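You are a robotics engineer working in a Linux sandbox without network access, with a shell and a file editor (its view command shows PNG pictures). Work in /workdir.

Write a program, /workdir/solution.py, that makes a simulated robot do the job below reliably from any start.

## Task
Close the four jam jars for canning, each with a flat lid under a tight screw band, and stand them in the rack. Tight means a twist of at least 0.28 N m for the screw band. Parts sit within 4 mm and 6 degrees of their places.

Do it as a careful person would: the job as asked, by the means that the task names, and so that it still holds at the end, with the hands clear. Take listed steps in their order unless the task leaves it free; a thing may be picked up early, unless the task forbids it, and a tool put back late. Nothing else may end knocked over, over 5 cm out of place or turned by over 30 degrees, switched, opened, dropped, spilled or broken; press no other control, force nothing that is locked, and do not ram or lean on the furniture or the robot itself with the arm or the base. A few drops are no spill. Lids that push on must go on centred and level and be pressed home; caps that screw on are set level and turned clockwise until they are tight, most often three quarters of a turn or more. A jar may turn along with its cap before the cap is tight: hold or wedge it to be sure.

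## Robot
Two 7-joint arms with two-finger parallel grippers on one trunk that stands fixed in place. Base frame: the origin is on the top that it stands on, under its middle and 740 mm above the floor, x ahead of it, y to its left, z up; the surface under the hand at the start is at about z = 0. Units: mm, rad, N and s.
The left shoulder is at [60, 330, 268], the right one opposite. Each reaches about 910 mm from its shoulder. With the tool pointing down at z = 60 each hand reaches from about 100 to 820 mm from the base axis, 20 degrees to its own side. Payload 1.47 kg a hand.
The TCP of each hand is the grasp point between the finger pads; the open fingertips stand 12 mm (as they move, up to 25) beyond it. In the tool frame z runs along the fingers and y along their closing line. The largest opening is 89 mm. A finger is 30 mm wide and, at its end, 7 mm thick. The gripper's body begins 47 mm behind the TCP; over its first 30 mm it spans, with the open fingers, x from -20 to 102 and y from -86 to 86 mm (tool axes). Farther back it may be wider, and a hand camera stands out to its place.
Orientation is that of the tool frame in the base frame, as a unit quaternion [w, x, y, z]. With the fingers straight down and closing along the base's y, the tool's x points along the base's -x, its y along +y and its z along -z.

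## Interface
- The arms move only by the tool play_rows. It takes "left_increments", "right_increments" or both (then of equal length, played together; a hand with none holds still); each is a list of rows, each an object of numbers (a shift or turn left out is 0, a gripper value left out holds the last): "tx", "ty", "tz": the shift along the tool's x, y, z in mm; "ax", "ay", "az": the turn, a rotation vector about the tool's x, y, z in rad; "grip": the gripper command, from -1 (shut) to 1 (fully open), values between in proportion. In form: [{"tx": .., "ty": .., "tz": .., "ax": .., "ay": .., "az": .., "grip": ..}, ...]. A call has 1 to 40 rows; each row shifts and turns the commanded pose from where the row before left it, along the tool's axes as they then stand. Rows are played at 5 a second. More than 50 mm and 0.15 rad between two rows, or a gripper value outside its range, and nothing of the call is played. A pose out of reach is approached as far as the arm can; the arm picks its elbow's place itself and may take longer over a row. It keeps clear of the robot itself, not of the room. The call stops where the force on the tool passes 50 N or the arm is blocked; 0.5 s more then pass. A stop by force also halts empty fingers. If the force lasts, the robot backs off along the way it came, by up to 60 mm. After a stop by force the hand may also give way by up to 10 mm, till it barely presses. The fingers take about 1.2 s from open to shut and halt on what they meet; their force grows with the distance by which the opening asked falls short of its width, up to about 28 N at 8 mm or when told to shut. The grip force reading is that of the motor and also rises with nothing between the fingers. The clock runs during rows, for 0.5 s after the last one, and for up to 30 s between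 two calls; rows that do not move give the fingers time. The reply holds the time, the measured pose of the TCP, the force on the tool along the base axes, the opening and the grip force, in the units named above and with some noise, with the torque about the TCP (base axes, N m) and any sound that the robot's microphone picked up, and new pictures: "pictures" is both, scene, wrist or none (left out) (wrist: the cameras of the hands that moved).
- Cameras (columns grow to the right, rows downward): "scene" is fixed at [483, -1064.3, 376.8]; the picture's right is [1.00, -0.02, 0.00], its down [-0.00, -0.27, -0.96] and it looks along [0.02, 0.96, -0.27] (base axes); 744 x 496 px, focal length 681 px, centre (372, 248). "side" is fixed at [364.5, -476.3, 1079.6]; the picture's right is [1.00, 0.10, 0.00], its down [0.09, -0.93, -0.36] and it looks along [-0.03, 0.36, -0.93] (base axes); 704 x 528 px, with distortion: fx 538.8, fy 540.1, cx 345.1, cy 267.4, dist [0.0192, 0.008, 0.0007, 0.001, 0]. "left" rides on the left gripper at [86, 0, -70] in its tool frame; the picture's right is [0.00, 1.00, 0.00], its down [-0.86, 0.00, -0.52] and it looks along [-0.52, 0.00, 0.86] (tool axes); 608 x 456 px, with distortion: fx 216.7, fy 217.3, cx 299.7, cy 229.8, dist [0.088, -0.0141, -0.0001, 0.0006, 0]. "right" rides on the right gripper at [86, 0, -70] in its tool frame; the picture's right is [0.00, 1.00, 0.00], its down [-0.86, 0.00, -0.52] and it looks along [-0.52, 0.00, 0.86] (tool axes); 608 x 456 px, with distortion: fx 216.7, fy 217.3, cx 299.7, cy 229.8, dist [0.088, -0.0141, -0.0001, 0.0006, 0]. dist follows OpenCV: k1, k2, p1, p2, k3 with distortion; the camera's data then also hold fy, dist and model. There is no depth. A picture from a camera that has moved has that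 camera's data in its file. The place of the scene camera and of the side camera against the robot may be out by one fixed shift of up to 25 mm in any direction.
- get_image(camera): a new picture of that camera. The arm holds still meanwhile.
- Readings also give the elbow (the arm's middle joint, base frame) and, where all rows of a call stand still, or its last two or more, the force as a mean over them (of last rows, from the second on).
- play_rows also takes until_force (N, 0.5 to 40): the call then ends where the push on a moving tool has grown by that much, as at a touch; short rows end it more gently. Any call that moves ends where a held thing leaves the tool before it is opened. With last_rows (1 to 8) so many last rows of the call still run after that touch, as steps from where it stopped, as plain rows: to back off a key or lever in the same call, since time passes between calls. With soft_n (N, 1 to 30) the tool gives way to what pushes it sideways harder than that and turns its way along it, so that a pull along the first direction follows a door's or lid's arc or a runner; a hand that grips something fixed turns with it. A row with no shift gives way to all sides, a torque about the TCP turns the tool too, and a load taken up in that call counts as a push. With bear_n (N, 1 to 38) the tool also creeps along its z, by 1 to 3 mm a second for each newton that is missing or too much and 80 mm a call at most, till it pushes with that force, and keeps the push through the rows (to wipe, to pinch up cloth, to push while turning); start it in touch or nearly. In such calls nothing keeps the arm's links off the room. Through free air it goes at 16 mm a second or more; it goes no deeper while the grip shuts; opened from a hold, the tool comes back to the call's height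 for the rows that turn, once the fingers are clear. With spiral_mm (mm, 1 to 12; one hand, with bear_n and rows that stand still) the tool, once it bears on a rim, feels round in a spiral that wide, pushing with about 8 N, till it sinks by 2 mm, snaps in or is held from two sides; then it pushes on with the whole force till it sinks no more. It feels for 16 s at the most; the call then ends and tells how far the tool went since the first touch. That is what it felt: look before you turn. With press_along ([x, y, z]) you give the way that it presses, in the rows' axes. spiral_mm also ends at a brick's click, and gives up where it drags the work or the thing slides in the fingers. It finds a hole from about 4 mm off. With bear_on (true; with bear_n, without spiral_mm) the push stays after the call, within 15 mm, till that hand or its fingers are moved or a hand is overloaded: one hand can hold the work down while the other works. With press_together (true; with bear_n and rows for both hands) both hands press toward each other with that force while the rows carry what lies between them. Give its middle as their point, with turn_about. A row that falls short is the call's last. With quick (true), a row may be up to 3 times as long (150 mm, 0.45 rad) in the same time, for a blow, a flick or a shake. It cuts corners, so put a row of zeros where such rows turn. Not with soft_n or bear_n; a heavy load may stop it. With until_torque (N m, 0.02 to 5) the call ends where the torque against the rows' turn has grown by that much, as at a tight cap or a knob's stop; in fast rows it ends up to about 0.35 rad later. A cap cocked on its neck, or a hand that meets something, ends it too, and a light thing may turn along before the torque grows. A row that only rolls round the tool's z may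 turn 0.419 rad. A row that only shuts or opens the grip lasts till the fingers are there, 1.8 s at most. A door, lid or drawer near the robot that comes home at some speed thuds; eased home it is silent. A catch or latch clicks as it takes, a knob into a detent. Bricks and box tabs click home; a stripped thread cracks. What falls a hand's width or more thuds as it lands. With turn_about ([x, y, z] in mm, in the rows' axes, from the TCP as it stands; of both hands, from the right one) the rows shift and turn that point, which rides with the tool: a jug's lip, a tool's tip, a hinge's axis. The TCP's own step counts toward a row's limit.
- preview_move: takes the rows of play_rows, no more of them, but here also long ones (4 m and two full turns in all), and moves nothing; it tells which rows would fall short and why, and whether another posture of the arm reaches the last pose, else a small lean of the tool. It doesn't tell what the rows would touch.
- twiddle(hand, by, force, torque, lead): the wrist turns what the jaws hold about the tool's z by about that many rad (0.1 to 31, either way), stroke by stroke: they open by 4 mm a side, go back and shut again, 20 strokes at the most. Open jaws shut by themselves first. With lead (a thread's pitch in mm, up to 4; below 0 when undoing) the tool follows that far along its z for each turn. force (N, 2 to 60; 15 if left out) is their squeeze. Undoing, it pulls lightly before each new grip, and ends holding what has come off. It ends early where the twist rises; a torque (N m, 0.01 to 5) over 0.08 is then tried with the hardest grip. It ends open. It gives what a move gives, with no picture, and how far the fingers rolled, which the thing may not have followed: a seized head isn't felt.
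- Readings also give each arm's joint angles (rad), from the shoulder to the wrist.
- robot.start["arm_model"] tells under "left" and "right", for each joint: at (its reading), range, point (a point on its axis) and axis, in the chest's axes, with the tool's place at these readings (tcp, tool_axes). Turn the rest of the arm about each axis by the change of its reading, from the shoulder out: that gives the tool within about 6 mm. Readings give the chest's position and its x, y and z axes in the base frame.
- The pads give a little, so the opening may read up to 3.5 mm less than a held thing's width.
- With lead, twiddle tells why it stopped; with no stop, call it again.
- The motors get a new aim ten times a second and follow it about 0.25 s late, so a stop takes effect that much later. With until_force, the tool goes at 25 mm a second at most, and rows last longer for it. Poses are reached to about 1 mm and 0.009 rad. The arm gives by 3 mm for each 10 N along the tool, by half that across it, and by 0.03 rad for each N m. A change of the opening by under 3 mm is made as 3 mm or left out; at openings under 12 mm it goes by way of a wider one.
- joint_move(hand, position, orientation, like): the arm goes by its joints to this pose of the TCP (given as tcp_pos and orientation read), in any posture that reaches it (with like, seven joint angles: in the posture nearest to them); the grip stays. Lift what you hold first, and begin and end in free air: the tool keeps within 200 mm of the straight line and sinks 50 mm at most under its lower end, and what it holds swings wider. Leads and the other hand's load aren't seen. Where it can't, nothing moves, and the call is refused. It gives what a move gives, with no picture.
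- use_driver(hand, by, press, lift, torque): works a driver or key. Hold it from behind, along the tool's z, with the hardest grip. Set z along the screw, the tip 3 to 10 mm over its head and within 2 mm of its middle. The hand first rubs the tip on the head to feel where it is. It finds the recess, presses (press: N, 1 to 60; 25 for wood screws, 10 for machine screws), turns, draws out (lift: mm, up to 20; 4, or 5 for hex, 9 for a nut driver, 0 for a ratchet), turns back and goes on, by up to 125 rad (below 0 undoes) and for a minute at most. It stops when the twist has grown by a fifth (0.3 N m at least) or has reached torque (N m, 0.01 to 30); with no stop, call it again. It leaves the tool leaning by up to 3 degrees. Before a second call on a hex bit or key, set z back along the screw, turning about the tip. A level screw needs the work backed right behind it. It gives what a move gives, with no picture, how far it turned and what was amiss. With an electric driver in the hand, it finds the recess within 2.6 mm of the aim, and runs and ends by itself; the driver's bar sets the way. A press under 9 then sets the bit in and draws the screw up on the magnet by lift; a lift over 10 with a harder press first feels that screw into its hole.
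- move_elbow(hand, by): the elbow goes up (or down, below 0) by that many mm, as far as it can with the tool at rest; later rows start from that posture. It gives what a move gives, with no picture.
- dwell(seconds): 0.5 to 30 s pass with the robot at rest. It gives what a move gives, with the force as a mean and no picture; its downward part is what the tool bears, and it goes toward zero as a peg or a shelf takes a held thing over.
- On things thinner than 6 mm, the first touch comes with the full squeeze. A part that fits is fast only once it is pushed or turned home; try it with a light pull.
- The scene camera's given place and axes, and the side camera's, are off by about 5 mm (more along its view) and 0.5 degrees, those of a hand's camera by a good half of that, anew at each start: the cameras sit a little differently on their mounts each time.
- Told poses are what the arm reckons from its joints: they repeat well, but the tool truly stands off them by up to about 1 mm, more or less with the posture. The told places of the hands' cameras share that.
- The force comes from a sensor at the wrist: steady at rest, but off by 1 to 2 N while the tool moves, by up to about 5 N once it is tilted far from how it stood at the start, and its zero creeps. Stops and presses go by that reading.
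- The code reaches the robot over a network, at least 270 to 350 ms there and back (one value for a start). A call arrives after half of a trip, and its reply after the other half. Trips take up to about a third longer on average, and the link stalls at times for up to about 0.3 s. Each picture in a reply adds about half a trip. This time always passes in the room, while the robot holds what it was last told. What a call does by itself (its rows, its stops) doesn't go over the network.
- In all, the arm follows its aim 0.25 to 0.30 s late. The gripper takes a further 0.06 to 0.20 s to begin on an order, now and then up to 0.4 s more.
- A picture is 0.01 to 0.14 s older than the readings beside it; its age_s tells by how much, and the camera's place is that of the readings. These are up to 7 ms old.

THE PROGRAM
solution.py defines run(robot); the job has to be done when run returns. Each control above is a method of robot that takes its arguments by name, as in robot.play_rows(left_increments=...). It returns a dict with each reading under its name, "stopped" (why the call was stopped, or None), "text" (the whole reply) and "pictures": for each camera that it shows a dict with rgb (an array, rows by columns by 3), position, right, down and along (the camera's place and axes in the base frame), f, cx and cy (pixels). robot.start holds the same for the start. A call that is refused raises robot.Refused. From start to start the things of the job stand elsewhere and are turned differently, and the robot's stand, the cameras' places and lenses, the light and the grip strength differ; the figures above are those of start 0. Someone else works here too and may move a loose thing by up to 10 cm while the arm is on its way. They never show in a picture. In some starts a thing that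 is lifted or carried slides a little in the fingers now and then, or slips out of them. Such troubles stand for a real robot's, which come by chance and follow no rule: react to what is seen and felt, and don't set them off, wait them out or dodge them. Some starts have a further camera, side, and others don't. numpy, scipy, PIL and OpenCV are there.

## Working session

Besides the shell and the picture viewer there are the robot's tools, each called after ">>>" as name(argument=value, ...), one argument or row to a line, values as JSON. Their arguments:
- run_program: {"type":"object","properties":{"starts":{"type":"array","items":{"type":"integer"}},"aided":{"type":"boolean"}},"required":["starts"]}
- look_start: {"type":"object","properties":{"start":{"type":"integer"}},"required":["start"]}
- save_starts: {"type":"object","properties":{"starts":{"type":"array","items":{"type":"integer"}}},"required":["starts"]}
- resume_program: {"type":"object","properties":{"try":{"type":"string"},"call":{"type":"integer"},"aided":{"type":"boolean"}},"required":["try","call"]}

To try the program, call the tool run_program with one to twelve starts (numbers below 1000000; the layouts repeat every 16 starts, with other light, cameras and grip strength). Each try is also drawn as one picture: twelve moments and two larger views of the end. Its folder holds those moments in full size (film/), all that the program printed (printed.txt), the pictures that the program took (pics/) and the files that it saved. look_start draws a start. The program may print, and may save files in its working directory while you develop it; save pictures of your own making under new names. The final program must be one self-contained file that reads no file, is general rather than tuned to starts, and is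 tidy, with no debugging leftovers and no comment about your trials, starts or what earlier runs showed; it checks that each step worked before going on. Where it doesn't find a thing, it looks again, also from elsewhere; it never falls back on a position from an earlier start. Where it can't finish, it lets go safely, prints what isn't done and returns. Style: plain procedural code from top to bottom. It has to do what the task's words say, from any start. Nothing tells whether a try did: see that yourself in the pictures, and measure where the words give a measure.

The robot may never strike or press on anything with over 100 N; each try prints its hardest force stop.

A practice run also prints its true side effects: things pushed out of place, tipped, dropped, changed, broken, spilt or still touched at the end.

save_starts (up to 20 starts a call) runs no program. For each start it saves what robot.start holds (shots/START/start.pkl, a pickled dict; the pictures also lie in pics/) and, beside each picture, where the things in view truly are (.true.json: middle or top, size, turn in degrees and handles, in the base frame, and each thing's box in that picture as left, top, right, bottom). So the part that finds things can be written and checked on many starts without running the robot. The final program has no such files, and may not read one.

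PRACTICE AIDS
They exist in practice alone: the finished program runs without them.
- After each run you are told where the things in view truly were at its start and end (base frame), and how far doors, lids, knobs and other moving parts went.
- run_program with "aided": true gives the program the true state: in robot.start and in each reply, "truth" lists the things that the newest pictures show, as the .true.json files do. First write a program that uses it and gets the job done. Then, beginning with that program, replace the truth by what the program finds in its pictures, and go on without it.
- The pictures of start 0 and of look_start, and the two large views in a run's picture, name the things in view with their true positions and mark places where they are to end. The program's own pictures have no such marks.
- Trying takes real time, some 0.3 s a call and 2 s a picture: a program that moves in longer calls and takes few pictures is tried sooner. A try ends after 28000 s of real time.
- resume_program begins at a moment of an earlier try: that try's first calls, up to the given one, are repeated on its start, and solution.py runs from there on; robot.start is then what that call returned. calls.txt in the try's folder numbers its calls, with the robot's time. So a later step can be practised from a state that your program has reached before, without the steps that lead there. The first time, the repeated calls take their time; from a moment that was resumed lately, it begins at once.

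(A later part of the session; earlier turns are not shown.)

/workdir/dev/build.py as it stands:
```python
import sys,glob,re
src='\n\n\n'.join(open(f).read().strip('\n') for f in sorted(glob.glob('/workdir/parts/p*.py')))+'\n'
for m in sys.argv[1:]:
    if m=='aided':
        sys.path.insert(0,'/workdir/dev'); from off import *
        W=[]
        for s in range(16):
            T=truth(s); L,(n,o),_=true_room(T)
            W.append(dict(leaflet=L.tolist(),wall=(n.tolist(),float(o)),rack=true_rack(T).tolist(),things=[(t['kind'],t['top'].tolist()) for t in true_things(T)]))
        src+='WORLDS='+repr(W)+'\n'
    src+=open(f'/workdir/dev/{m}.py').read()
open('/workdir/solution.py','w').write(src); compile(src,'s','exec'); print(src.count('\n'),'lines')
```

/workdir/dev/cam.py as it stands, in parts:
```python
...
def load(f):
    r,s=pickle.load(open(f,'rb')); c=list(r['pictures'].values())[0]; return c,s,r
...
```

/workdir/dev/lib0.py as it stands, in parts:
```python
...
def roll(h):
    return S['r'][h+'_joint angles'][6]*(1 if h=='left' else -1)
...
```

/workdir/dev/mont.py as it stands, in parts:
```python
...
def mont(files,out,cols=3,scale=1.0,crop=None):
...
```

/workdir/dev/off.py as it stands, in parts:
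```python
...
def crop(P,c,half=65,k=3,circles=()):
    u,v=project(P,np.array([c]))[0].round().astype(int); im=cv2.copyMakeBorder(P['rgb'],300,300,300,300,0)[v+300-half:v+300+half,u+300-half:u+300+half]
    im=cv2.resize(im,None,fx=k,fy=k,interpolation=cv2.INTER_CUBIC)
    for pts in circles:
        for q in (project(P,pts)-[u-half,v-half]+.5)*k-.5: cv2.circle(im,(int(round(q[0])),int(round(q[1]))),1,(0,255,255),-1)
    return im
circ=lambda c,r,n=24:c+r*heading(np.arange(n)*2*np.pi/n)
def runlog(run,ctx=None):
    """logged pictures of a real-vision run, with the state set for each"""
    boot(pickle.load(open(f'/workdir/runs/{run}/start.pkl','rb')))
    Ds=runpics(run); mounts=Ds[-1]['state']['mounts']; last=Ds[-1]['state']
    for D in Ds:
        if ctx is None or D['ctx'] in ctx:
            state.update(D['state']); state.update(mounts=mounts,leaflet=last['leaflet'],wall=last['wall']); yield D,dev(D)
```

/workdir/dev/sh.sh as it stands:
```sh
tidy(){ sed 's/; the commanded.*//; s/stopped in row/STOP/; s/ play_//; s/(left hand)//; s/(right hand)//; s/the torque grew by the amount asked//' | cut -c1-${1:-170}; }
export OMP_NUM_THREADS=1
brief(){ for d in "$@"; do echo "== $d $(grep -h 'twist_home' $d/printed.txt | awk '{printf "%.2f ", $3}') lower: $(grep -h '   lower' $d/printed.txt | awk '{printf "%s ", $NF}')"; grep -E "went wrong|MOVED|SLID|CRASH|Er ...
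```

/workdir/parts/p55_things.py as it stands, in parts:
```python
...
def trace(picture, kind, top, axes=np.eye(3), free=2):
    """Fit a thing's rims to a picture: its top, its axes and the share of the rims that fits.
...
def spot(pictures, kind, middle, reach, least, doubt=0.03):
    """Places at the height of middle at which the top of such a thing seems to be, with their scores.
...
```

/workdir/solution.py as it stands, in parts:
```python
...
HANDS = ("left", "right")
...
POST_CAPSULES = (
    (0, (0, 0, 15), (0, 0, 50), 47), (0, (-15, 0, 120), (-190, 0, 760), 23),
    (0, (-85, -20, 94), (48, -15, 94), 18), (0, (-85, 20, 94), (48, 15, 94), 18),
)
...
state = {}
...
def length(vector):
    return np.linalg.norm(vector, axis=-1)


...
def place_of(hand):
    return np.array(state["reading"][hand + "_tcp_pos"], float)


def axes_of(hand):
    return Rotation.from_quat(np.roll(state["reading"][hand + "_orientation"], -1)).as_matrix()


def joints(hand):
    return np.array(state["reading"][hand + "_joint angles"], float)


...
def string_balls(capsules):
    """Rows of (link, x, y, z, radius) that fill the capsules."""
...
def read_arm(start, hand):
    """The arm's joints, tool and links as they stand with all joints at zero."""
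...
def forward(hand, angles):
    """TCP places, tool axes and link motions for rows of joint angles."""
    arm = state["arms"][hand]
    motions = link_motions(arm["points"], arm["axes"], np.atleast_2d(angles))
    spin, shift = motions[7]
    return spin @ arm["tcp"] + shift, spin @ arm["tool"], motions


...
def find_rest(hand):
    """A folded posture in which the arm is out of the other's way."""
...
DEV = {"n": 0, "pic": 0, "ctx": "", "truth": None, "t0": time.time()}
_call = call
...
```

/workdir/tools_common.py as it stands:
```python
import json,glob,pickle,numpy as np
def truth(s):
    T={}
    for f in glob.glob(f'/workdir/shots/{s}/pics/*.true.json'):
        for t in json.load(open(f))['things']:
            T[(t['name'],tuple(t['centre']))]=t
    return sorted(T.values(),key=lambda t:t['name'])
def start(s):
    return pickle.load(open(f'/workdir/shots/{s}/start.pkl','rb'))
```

```bash
cd /workdir && source dev/sh.sh
grep -v REFUSED runs/011_start54/printed.txt | awk '/\[83\]/{f=1} f' | grep -E "^  \[" | tidy 150 | head -20; grep REFUSED runs/011_start54/printed.txt | sed 's/.*moved//' | sort | uniq -c | sort -rn | head -30; grep -h REFUSED runs/01[01]*/printed.txt | sed 's/.*REFUSED//; s/\[.*//' | sort | uniq -c
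```

```text
  [83] r joint t=204.7 p=[334.1, 253.7, 247.1] yaw=-169 F=[-0.3, 0.3, -0.5] Tz=-0.03 w=53.2  
  [92] r grip0.12 t=210.4 p=[334.0, 253.7, 246.8] yaw=-169 F=[-0.23, 0.28, -0.4] Tz=-0.04 w=53.2  
  [103] r grip0.12 t=217.8 p=[334.0, 253.7, 246.8] yaw=-169 F=[-0.19, 0.25, -0.39] Tz=-0.02 w=53.2  
  [114] r grip0.12 t=229.6 p=[334.0, 253.7, 246.8] yaw=-169 F=[-0.18, 0.31, -0.37] Tz=-0.02 w=53.2  
  [125] r grip0.12 t=236.4 p=[334.0, 253.7, 246.8] yaw=-169 F=[-0.15, 0.33, -0.37] Tz=-0.02 w=53.2  
  [136] r grip0.12 t=243.6 p=[334.0, 253.7, 246.8] yaw=-169 F=[-0.14, 0.32, -0.38] Tz=-0.02 w=53.2  
  [147] r grip0.12 t=253.9 p=[334.0, 253.6, 246.8] yaw=-169 F=[-0.16, 0.33, -0.4] Tz=-0.02 w=53.2  
  [158] r grip0.12 t=260.7 p=[334.0, 253.7, 246.8] yaw=-169 F=[-0.18, 0.33, -0.42] Tz=-0.02 w=53.2  
  [169] r grip0.12 t=267.8 p=[334.0, 253.7, 246.8] yaw=-169 F=[-0.15, 0.35, -0.45] Tz=-0.03 w=53.2  
  [180] r grip0.12 t=278.4 p=[334.0, 253.7, 246.8] yaw=-169 F=[-0.18, 0.36, -0.46] Tz=-0.03 w=53.2  
  [191] r grip0.12 t=285.5 p=[334.0, 253.6, 246.8] yaw=-169 F=[-0.2, 0.37, -0.46] Tz=-0.04 w=53.2  
  [202] r grip0.12 t=292.3 p=[334.0, 253.7, 246.8] yaw=-169 F=[-0.24, 0.38, -0.43] Tz=-0.04 w=53.2  
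  [213] r grip0.12 t=302.9 p=[334.0, 253.7, 246.8] yaw=-169 F=[-0.2, 0.41, -0.43] Tz=-0.02 w=53.2  
  [224] r grip0.12 t=309.9 p=[334.0, 253.7, 246.8] yaw=-169 F=[-0.21, 0.36, -0.41] Tz=-0.03 w=53.2  
  [235] r grip0.12 t=316.7 p=[334.0, 253.7, 246.8] yaw=-169 F=[-0.21, 0.38, -0.43] Tz=-0.02 w=53.2  
  [246] r grip0.12 t=326.8 p=[334.0, 253.7, 246.8] yaw=-169 F=[-0.23, 0.4, -0.41] Tz=-0.03 w=53.2  
  [257] r grip0.12 t=333.5 p=[334.0, 253.6, 246.8] yaw=-169 F=[-0.21, 0.4, -0.4] Tz=-0.02 w=53.2  
  [268] r grip0.12 t=340.5 p=[334.0, 253.7, 246.8] yaw=-169 F=[-0.19, 0.39, -0.39] Tz=-0.02 w=53.2  
  [279] r grip0.12 t=350.9 p=[334.0, 253.7, 246.8] yaw=-169 F=[-0.18, 0.45, -0.38] Tz=-0.02 w=53.2  
  [290] r grip0.12 t=357.5 p=[334.0, 253.7, 246.8] yaw=-169 F=[-0.14, 0.41, -0.38] Tz=-0.02 w=53.2  
     14  [339. -43. 240.] [0.8, -0.24, 0.0, 2.26, 0.0, 1.12, -0.48]
     13  [429.  50. 240.] [0.8, 0.19, 0.0, 1.77, -0.0, 1.18, 0.0]
      8  [418. 252. 135.] [1.14, 0.79, -0.1, 1.2, -0.13, 1.09, -1.89]
      8  [418. 142. 185.] [1.09, 0.38, -0.12, 1.7, -0.16, 0.97, -1.96]
      8  [415. 275. 135.] [1.12, 0.79, -0.07, 1.21, -0.09, 0.99, -2.38]
      8  [340. 293. 135.] [1.03, 0.79, 0.1, 1.2, 0.13, 1.09, 1.89]
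      8  [324. 154. 185.] [0.94, 0.37, 0.07, 1.67, 0.17, 1.19, 1.06]
      8  [305. 275. 185.] [1.29, 0.56, -0.07, 1.43, -0.13, 1.02, -2.21]
      8  [230. 293. 185.] [1.16, 0.56, 0.12, 1.43, 0.13, 1.05, 2.05]
      8  [205. -51. 185.] [1.01, -0.35, 0.14, 2.49, -0.07, 1.16, -0.55]
      8  [205.  43. 240.] [1.2, -0.24, 0.0, 2.26, 0.0, 1.12, -0.04]
      8  [193. -51. 185.] [1.37, -0.35, -0.19, 2.48, -0.13, 1.2, -0.23]
      8  [172. -44. 185.] [1.08, -0.34, 0.09, 2.48, 0.06, 1.2, 0.13]
      8  [163. -37. 185.] [1.44, -0.35, -0.25, 2.49, 0.0, 1.18, 0.45]
      8  [152. -17. 185.] [1.15, -0.34, 0.04, 2.5, 0.19, 1.12, 0.81]
      8  [ 205. -161.  135.] [0.95, -0.66, 0.04, 2.87, -0.13, 1.08, -0.68]
      8  [ 193. -161.  135.] [1.24, -0.68, -0.25, 2.86, -0.26, 1.14, -0.3]
      8  [ 172. -154.  135.] [1.01, -0.66, 0.0, 2.86, 0.0, 1.14, 0.0]
      8  [ 152. -127.  135.] [1.06, -0.66, -0.04, 2.87, 0.13, 1.08, 0.68]
      7  [402. 223. 135.] [1.13, 0.78, -0.08, 1.17, -0.14, 1.26, -1.17]
      7  [292. 223. 185.] [1.28, 0.56, -0.06, 1.39, -0.15, 1.3, -1.02]
      7  [205.  43. 240.] [1.2, -0.24, 0.0, 2.26, 0.0, 1.12, -0.59]
      7  [205.  43. 240.] [1.2, -0.24, 0.0, 2.26, 0.0, 1.12, -0.37]
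      7  [205.  43. 240.] [1.2, -0.24, 0.0, 2.26, 0.0, 1.12, -0.24]
      7  [205.  43. 240.] [1.2, -0.24, 0.0, 2.26, 0.0, 1.12, -0.1]
      7  [205.  43. 240.] [1.2, -0.24, 0.0, 2.26, 0.0, 1.12, -0.02]
      7  [ 52. -50. 240.] [1.6, -0.68, 0.0, 2.6, 0.0, 1.23, 0.43]
      7  [ 52. -50. 240.] [1.6, -0.68, 0.0, 2.6, 0.0, 1.23, 0.27]
      7  [ 52. -50. 240.] [1.6, -0.68, 0.0, 2.6, 0.0, 1.23, 0.0]
      3  [491.  43. 135.] [0.8, 0.54, -0.05, 1.55, -0.12, 1.2, -0.68]
    533  it found no way there; nothing moved 
```

View /workdir/runs/011_start54/film.png

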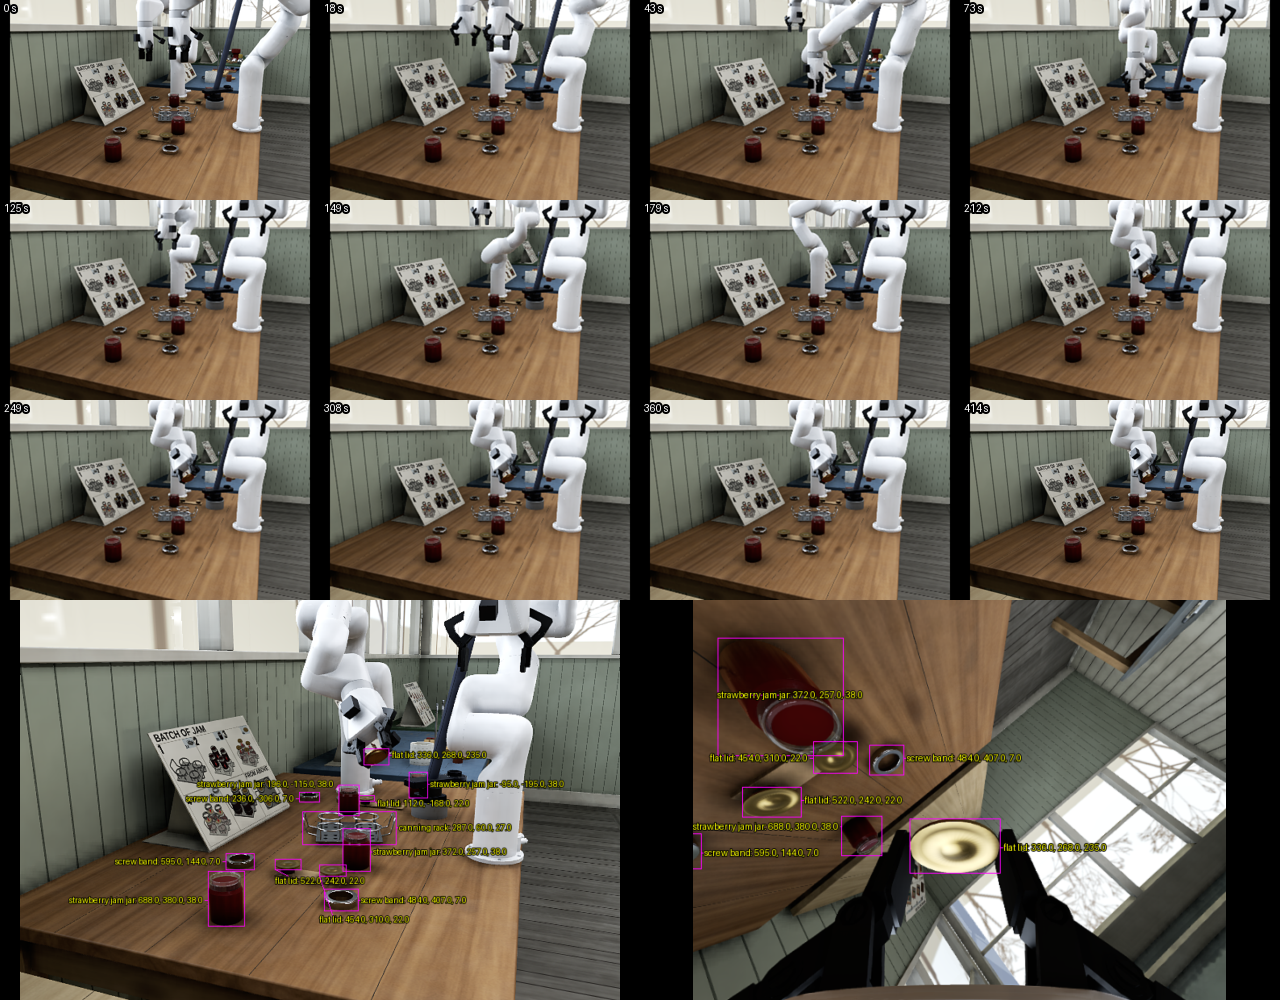

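```bash
cd /workdir && source dev/sh.sh && cat > dev/mkprobe.py <<'E'
"""usage: mkprobe.py RUN PIC body.py : solution.py = parts + log + state of that logged picture + body (def probe())"""
import sys,pickle,base64,subprocess,zlib
run,pic,body=sys.argv[1:]
subprocess.run(['python','/workdir/dev/build.py','log'])
s=pickle.load(open(f'/workdir/runs/{run}/start.pkl','rb')); D=pickle.load(open(f'/workdir/runs/{run}/{pic}.pkl','rb'))
blob=base64.b64encode(zlib.compress(pickle.dumps(({k:s[k] for k in('arm_model','chest position')},D['state'])))).decode()
open('/workdir/solution.py','a').write(f'''
def run(robot):
    import base64, zlib
    s, st = pickle.loads(zlib.decompress(base64.b64decode("{blob}")))
    DEV["keys"] = set(robot.start)
    state.update(robot=robot, reading=robot.start, arms={{h: read_arm(s, h) for h in HANDS}}, post=string_balls(POST_CAPSULES), rack_found=True, searches=0, jar=None, busy=None, footprints=[t["top"] for t in st["things"]])
    state.update(st)
    state["aims"] = {{h: (place_of(h), axes_of(h)) for h in HANDS}}
    state["rests"] = {{h: find_rest(h) for h in HANDS}}
    try: probe()
    except Exception: print(traceback.format_exc())
'''+open(body).read())
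E
cat > /tmp/pb.py <<'E'
def jm(h, q):
    p, R, _ = forward(h, q); q0 = joints(h); P, A, _ = forward(h, np.linspace(q0, q, 30))
    info = f"dev {length(P - np.linspace(P[0], P[-1], 30)).max():.0f} sink {P[[0,-1],2].min()-P[:,2].min():.0f} tilt {np.degrees(np.arccos(-A[[0,7,15,22,-1],2,2].clip(-1,1))).round().tolist()}"
    try:
        _call("joint_move", hand=h, position=p[0].tolist(), like=list(map(float, q)), orientation=np.roll(Rotation.from_matrix(R[0]).as_quat(), 1).tolist())
        print("ok ", np.round(q, 2).tolist(), "err", np.abs(joints(h) - q).max().round(2), info); return True
    except state["robot"].Refused as e:
        print("REF", np.round(q, 2).tolist(), info); return False
def probe():
    h = "right"; q0 = joints(h); print(q0.round(2).tolist()); E = np.eye(7)
    g = np.array([1.09, 0.38, -0.12, 1.7, -0.16, 0.97, -1.96])
    for f in (1, .8, .6, .4, .2, .1):
        if jm(h, q0 + f * (g - q0)): jm(h, q0)
    for f in np.linspace(0, 1, 7)[1:]: jm(h, q0 + f * (g - q0))
E
grep -B3 "\[75\]" runs/011_start54/printed.txt | grep picture; python dev/mkprobe.py 011_start54 $(grep -B3 "\[75\]" runs/011_start54/printed.txt | grep -o "p0[0-9]*") /tmp/pb.py
```

```text
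  [74] picture p026 right
1811 lines
```

>>> resume_program(
  try="011_start54",
  call=83,
)

```text
start 54: the program ran to its end; ended at 222 s after 14 calls; force stops 0; side effects: jam lid4 is still touched; picture: runs/012_start54/film.png
truly, at the start (base frame, mm): canning rack middle [287.0, 60.0, 27.0], turned 154.0 degrees; strawberry jam jar middle [688.0, 380.0, 38.0], turned -164.0 degrees; flat lid middle [522.0, 242.0, 22.0], turned -135.0 degrees; strawberry jam jar middle [196.0, -115.0, 38.0], turned -2.0 degrees; flat lid middle [112.0, -168.0, 22.0], turned -135.0 degrees; strawberry jam jar middle [372.0, 257.0, 38.0], turned -102.0 degrees; flat lid middle [454.0, 310.0, 22.0], turned -135.0 degrees; strawberry jam jar middle [-95.0, -195.0, 38.0], turned -146.0 degrees; flat lid middle [44.0, -100.0, 22.0], turned -135.0 degrees; screw band middle [595.0, 144.0, 7.0], turned -54.0 degrees; screw band middle [236.0, -306.0, 7.0], turned 157.0 degrees; screw band middle [484.0, 407.0, 7.0], turned 69.0 degrees; screw band middle [145.0, -229.0, 7.0], turned -4.0 degrees; leaflet middle [548.0, -164.0, 133.0], turned -137.0 degrees
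truly, at the end (base frame, mm): canning rack middle [287.0, 60.0, 27.0], turned 154.0 degrees; strawberry jam jar middle [688.0, 380.0, 38.0], turned -164.0 degrees; flat lid middle [522.0, 242.0, 22.0], turned -135.0 degrees; strawberry jam jar middle [196.0, -115.0, 38.0], turned -2.0 degrees; flat lid middle [112.0, -168.0, 22.0], turned -135.0 degrees; strawberry jam jar middle [372.0, 257.0, 38.0], turned -102.0 degrees; flat lid middle [454.0, 310.0, 22.0], turned -135.0 degrees; strawberry jam jar middle [-95.0, -195.0, 38.0], turned -146.0 degrees; flat lid middle [417.0, 147.0, 167.0], turned 82.0 degrees; screw band middle [595.0, 144.0, 7.0], turned -54.0 degrees; screw band middle [236.0, -306.0, 7.0], turned 157.0 degrees; screw band middle [484.0, 407.0, 7.0], turned 69.0 degrees; screw band middle [145.0, -229.0, 7.0], turned -4.0 degrees; leaflet middle [548.0, -164.0, 133.0], turned -137.0 degrees
[0.77, 0.38, 0.17, 1.76, -2.03, -0.32, -0.48]
REF [1.09, 0.38, -0.12, 1.7, -0.16, 0.97, -1.96] dev 129 sink 0 tilt [53.0, 59.0, 51.0, 35.0, 12.0]
REF [1.03, 0.38, -0.06, 1.71, -0.53, 0.71, -1.66] dev 88 sink 0 tilt [53.0, 58.0, 56.0, 46.0, 31.0]
REF [0.96, 0.38, -0.01, 1.72, -0.91, 0.46, -1.37] dev 52 sink 0 tilt [53.0, 58.0, 58.0, 54.0, 47.0]
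REF [0.9, 0.38, 0.05, 1.74, -1.28, 0.2, -1.07] dev 24 sink 0 tilt [53.0, 57.0, 58.0, 58.0, 56.0]
ok  [0.83, 0.38, 0.11, 1.75, -1.66, -0.06, -0.77] err 0.02 dev 6 sink 0 tilt [53.0, 55.0, 57.0, 58.0, 58.0]
ok  [0.77, 0.38, 0.17, 1.76, -2.03, -0.32, -0.48] err 0.05 dev 6 sink 0 tilt [58.0, 58.0, 56.0, 55.0, 53.0]
ok  [0.8, 0.38, 0.14, 1.75, -1.84, -0.19, -0.62] err 0.03 dev 1 sink 0 tilt [53.0, 54.0, 55.0, 56.0, 57.0]
ok  [0.77, 0.38, 0.17, 1.76, -2.03, -0.32, -0.48] err 0.09 dev 1 sink 0 tilt [56.0, 56.0, 55.0, 54.0, 53.0]
ok  [0.82, 0.38, 0.12, 1.75, -1.72, -0.1, -0.72] err 0.05 dev 3 sink 0 tilt [53.0, 55.0, 56.0, 57.0, 58.0]
ok  [0.87, 0.38, 0.07, 1.74, -1.41, 0.11, -0.97] err 0.06 dev 4 sink 0 tilt [58.0, 58.0, 58.0, 58.0, 58.0]
ok  [0.93, 0.38, 0.02, 1.73, -1.09, 0.33, -1.22] err 0.03 dev 4 sink 0 tilt [58.0, 57.0, 55.0, 54.0, 52.0]
ok  [0.98, 0.38, -0.02, 1.72, -0.78, 0.54, -1.47] err 0.02 dev 4 sink 0 tilt [52.0, 50.0, 48.0, 45.0, 42.0]
ok  [1.04, 0.38, -0.07, 1.71, -0.47, 0.76, -1.71] err 0.04 dev 4 sink 0 tilt [42.0, 39.0, 35.0, 32.0, 28.0]
ok  [1.09, 0.38, -0.12, 1.7, -0.16, 0.97, -1.96] err 0.05 dev 4 sink 0 tilt [28.0, 24.0, 20.0, 16.0, 12.0]
```

```bash
cd /workdir && source dev/sh.sh; grep -ho "QERR': \[.*\]" runs/01[01]*/printed.txt | python -c "
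import sys,numpy as np
A=np.array([np.abs(eval(l[6:])).max() for l in sys.stdin]); print(len(A),np.sort(A)[-15:])"; grep -B9 -A12 -m1 "SLID" runs/011_start49/printed.txt | tidy 140; echo ....; grep -B5 -A7 -m1 "SLID" runs/011_start55/printed.txt | tidy 140; echo ....; grep -B16 -m1 "went wrong: the lid lies" runs/011_start55/printed.txt | tidy 140; grep -B3 "TROUBLE in take the jar" runs/011_start54/printed.txt | tidy 100
```

```text
193 [0.27 0.27 0.3  0.3  0.33 0.34 0.34 0.34 0.49 0.54 0.58 0.65 0.65 0.66
 1.53]
   pin band [221.3 -18.6  14.5] by [ 0.3 -0.6  0. ] []
  [60] l x3 force6 t=150.3 p=[221.2, -18.5, 57.5] yaw=-134 F=[-0.3, 0.1, -0.3] Tz=-0.01 w=76.2  
  [61] l x9 force6 t=153.3 p=[220.9, -18.6, 22.4] yaw=-134 F=[-0.5, 0.0, 0.1] Tz=0.0 w=76.2  
  [62] l grip-1.00 t=155.7 p=[220.9, -18.7, 22.8] yaw=-134 F=[-0.4, 0.13, 0.38] Tz=-0.01 w=59.6  
  [63] l x6 t=158.0 p=[221.2, -18.3, 134.9] yaw=-134 F=[-0.3, -0.1, -0.2] Tz=-0.01 w=59.6  
RUN_BAND_DOWN left jar[611.1 170.9  78.3] (real 404)
  [64] l dwell t=159.6 p=[221.2, -18.3, 134.9] yaw=-134 F=[-0.37, 0.11, -0.25] Tz=-0.01 w=59.6  
  [65] l joint t=164.8 p=[626.9, 124.6, 135.2] yaw=108 F=[-0.6, 0.2, -0.7] Tz=0.0 w=59.2  
  [67] picture p019 left
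   SLID [-0.6 -0.7  2.3] by [-0.3 -0.7 -6. ] lean -0.009 []
   pin jar [611.  170.5  78.3] by [-0.1 -0.4  0. ] []
  [68] l x4 t=168.2 p=[611.2, 171.7, 135.1] yaw=109 F=[-0.9, 0.7, 0.0] Tz=0.0 w=59.2  
  [69] l x8 force4 t=171.0 p=[611.2, 171.5, 96.7] yaw=109 F=[-0.8, 0.4, 0.0] Tz=0.0 w=59.2  
  [70] l x11 force3.5 t=173.8 p=[611.3, 171.5, 88.5] yaw=109 F=[-0.7, 0.3, 0.4] Tz=0.01 w=59.2 STOP 9 : F
   lower [610.8 170.5  85.5] -> 0.7
GRIP_ANEW left 5 (real 439)
  [71] l grip0.71 t=175.5 p=[611.4, 171.5, 88.6] yaw=108 F=[-0.6, 0.23, -0.06] Tz=-0.01 w=75.5  
  [72] l x1 t=176.7 p=[611.4, 170.2, 94.4] yaw=108 F=[-0.2, -0.1, 0.2] Tz=0.0 w=75.5  
  [73] l grip-1.00 t=179.1 p=[611.5, 170.4, 94.9] yaw=108 F=[-0.74, 0.02, 0.28] Tz=0.01 w=59.6  
  [74] l x1 t=180.4 p=[611.5, 170.4, 94.9] yaw=108 F=[-2.8, 0.4, 4.0] Tz=0.0 w=59.6  
  [75] l x24 torque0.2 t=186.2 p=[610.7, 169.5, 91.9] yaw=-167 F=[-2.3, -0.9, 2.5] Tz=0.04 w=59.6  
  [76] l x4 t=188.0 p=[611.4, 169.2, 100.2] yaw=-167 F=[-0.1, 0.1, -2.5] Tz=0.0 w=59.6  
....
TIGHTEN right (real 500)
  [79] r joint t=187.7 p=[462.2, -357.5, 247.2] yaw=128 F=[0.3, -0.1, -2.4] Tz=0.0 w=59.6  
  [80] l joint t=191.6 p=[282.1, -83.0, 204.3] yaw=-163 F=[0.4, 0.1, 0.2] Tz=0.01 w=88.8  
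  [82] r joint t=195.1 p=[361.3, -60.8, 247.3] yaw=174 F=[-0.1, -0.2, -2.3] Tz=0.0 w=59.6  
  [84] picture p023 right
   SLID [-0.6  0.5  4.1] by [-0.9  0.3 -3.4] lean -0.001 []
  [85] r x1 t=198.4 p=[360.3, -60.9, 247.7] yaw=174 F=[-0.2, -0.1, -2.3] Tz=-0.01 w=59.6  
  [86] r dwell t=200.1 p=[360.3, -60.9, 247.6] yaw=174 F=[-0.13, -0.06, -2.4] Tz=-0.01 w=59.6  
  [87] r dwell t=201.5 p=[360.3, -60.9, 247.6] yaw=174 F=[-0.12, -0.07, -2.41] Tz=-0.01 w=59.6  
  [88] l x16 force6 t=206.5 p=[353.3, -63.3, 194.6] yaw=-162 F=[-0.1, -0.2, 0.2] Tz=0.03 w=88.8  
  [89] l grip-1.00 t=209.1 p=[353.2, -63.5, 194.3] yaw=-162 F=[-0.55, 1.17, 0.27] Tz=0.05 w=56.8  
GRIP_ANEW right 5 (real 599)
  [90] r grip0.71 t=211.1 p=[360.6, -60.7, 247.4] yaw=174 F=[0.1, -0.97, -0.71] Tz=0.0 w=75.6  
....
  [286] l grip0.12 t=673.6 p=[115.0, -41.6, 42.2] yaw=-164 F=[-0.31, -0.38, 0.31] Tz=0.0 w=52.8  
  [287] l x5 t=675.6 p=[115.0, -40.9, 135.0] yaw=-164 F=[-0.2, -0.6, -0.4] Tz=-0.01 w=52.8  
PUT_LID left jar[236. 135.  76.] (real 1853)
  [288] l joint t=677.8 p=[258.2, 179.9, 134.7] yaw=-117 F=[-0.3, -0.6, -0.3] Tz=0.0 w=52.8  
  [290] picture p045 left
   hold [-0.4 -1.4 17.2] by [-0.1 -1.4  0. ] lean 0.000 []
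   pin jar [236.9 135.7  76. ] by [0.9 0.7 0. ] []
  [291] l x4 t=682.0 p=[235.2, 136.4, 135.0] yaw=-117 F=[0.1, -0.3, -0.2] Tz=0.0 w=52.8  
  [292] l x7 force4 t=684.4 p=[235.3, 135.9, 104.4] yaw=-117 F=[-0.2, -0.5, 0.0] Tz=0.01 w=52.8  
  [293] l x11 force3.5 t=687.3 p=[235.2, 136.3, 95.3] yaw=-117 F=[-0.2, -0.7, 0.6] Tz=0.0 w=52.8 STOP 9 : F
   lower [236.9 135.7  78.3] -> -0.2
  [294] l grip0.57 t=689.0 p=[235.3, 136.3, 95.3] yaw=-117 F=[-0.2, -0.65, 0.05] Tz=0.0 w=69.6  
  [295] l x3 t=690.6 p=[234.9, 136.4, 153.5] yaw=-117 F=[-0.1, -0.6, 0.1] Tz=-0.01 w=69.6  
  [296] picture p046 left
   pin jar [234.2 135.4  78.3] by [-2.7 -0.3  0. ] []
TROUBLE in put_lid the lid lies off centre
A step went wrong: the lid lies off centre
   NOTCALM
  [54] r joint t=136.6 p=[-97.1, -194.6, 199.8] yaw=-27 F=[0.1, 0.2, 0.0] Tz=-0.01 w=75.9  
  [56] picture p022 right
TROUBLE in take the jar is not where it was
```

```bash
cd /workdir && source dev/sh.sh && grep -E "QERR.*(1\.[0-9]|0\.[4-9])[0-9]*[],]" runs/01[01]*/printed.txt | sed 's/printed.txt://; s/F=.*w=//' | cut -c6-190; cat > /tmp/t.py <<'E'
import sys; sys.path.insert(0,'/workdir/dev')
import off; from off import *
ims=[]
for D,P in runlog('011_start54'):
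    if D['f'] in('p021','p022'):
        t=np.array([-95.,-195,76]); r=trace(P,'jar',t); print(r[0],r[2],spot([P],'jar',t,60,.3), {k:v.dtype for k,v in P.items() if hasattr(v,'dtype') and v.size>999})
        ims+=[crop(P,t,75,3),crop(P,t,75,3,[circ(r[0],26),circ(r[0],22.3)])]
mont(ims,'view/m.png',4,.75)
E
python /tmp/t.py
```

```text
010_start38/  [71] r joint t=149.4 p=[145.4, -369.1, 890.9] yaw=56 76.0  {'QERR': [1.53, 0.25, 0.26, -0.05, -1.37, 1.21, 0.28]}
011_start59/  [253] r joint t=608.4 p=[450.8, 28.2, 142.0] yaw=42 49.5 stopped (right hand): the held thing left the tool; the commanded pose is now the measured one {'stopped (right ha
011_start62/  [88] r joint t=194.5 p=[372.8, 113.3, 254.5] yaw=-125 88.8  {'QERR': [-0.55, 0.26, 0.65, -0.01, 0.11, -0.03, -0.4]}
011_start62/  [183] r joint t=385.0 p=[372.7, 112.8, 254.2] yaw=-127 88.4  {'QERR': [-0.55, 0.26, 0.65, -0.01, 0.12, -0.03, -0.39]}
011_start62/  [273] r joint t=579.5 p=[372.4, 113.0, 254.2] yaw=-126 88.8  {'QERR': [-0.56, 0.26, 0.66, -0.01, 0.11, -0.03, -0.4]}
011_start62/  [400] r joint t=829.8 p=[372.4, 112.6, 254.6] yaw=-126 88.8  {'QERR': [0.46, 0.17, -0.54, -0.0, -0.09, -0.01, 0.29]}
011_start63/  [63] l joint t=145.1 p=[65.7, -84.8, 128.4] yaw=-96 76.0  {'QERR': [0.49, 0.01, -0.49, -0.01, -0.01, 0.01, 0.0]}
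[ -95.83 -195.19   76.  ] 0.41139240506329117 [(array([ -92., -198.,   76.]), np.float64(1.032068133354187))] {'rgb': dtype('uint8'), 'clear': dtype('uint8'), 'red': dtype('float32'), 'yellow': dtype('float32'), 'warm': dtype('float32'), 'light': dtype('float32'), 'tones': dtype('float32'), 'gold': dtype('float32'), 'jam': dtype('float32'), 'steel': dtype('float32')}
[ -96.41 -194.27   76.  ] 0.3670886075949367 [(array([ -92., -198.,   76.]), np.float64(1.0380061864852905))] {'rgb': dtype('uint8'), 'clear': dtype('uint8'), 'red': dtype('float32'), 'yellow': dtype('float32'), 'warm': dtype('float32'), 'light': dtype('float32'), 'tones': dtype('float32'), 'gold': dtype('float32'), 'jam': dtype('float32'), 'steel': dtype('float32')}
```

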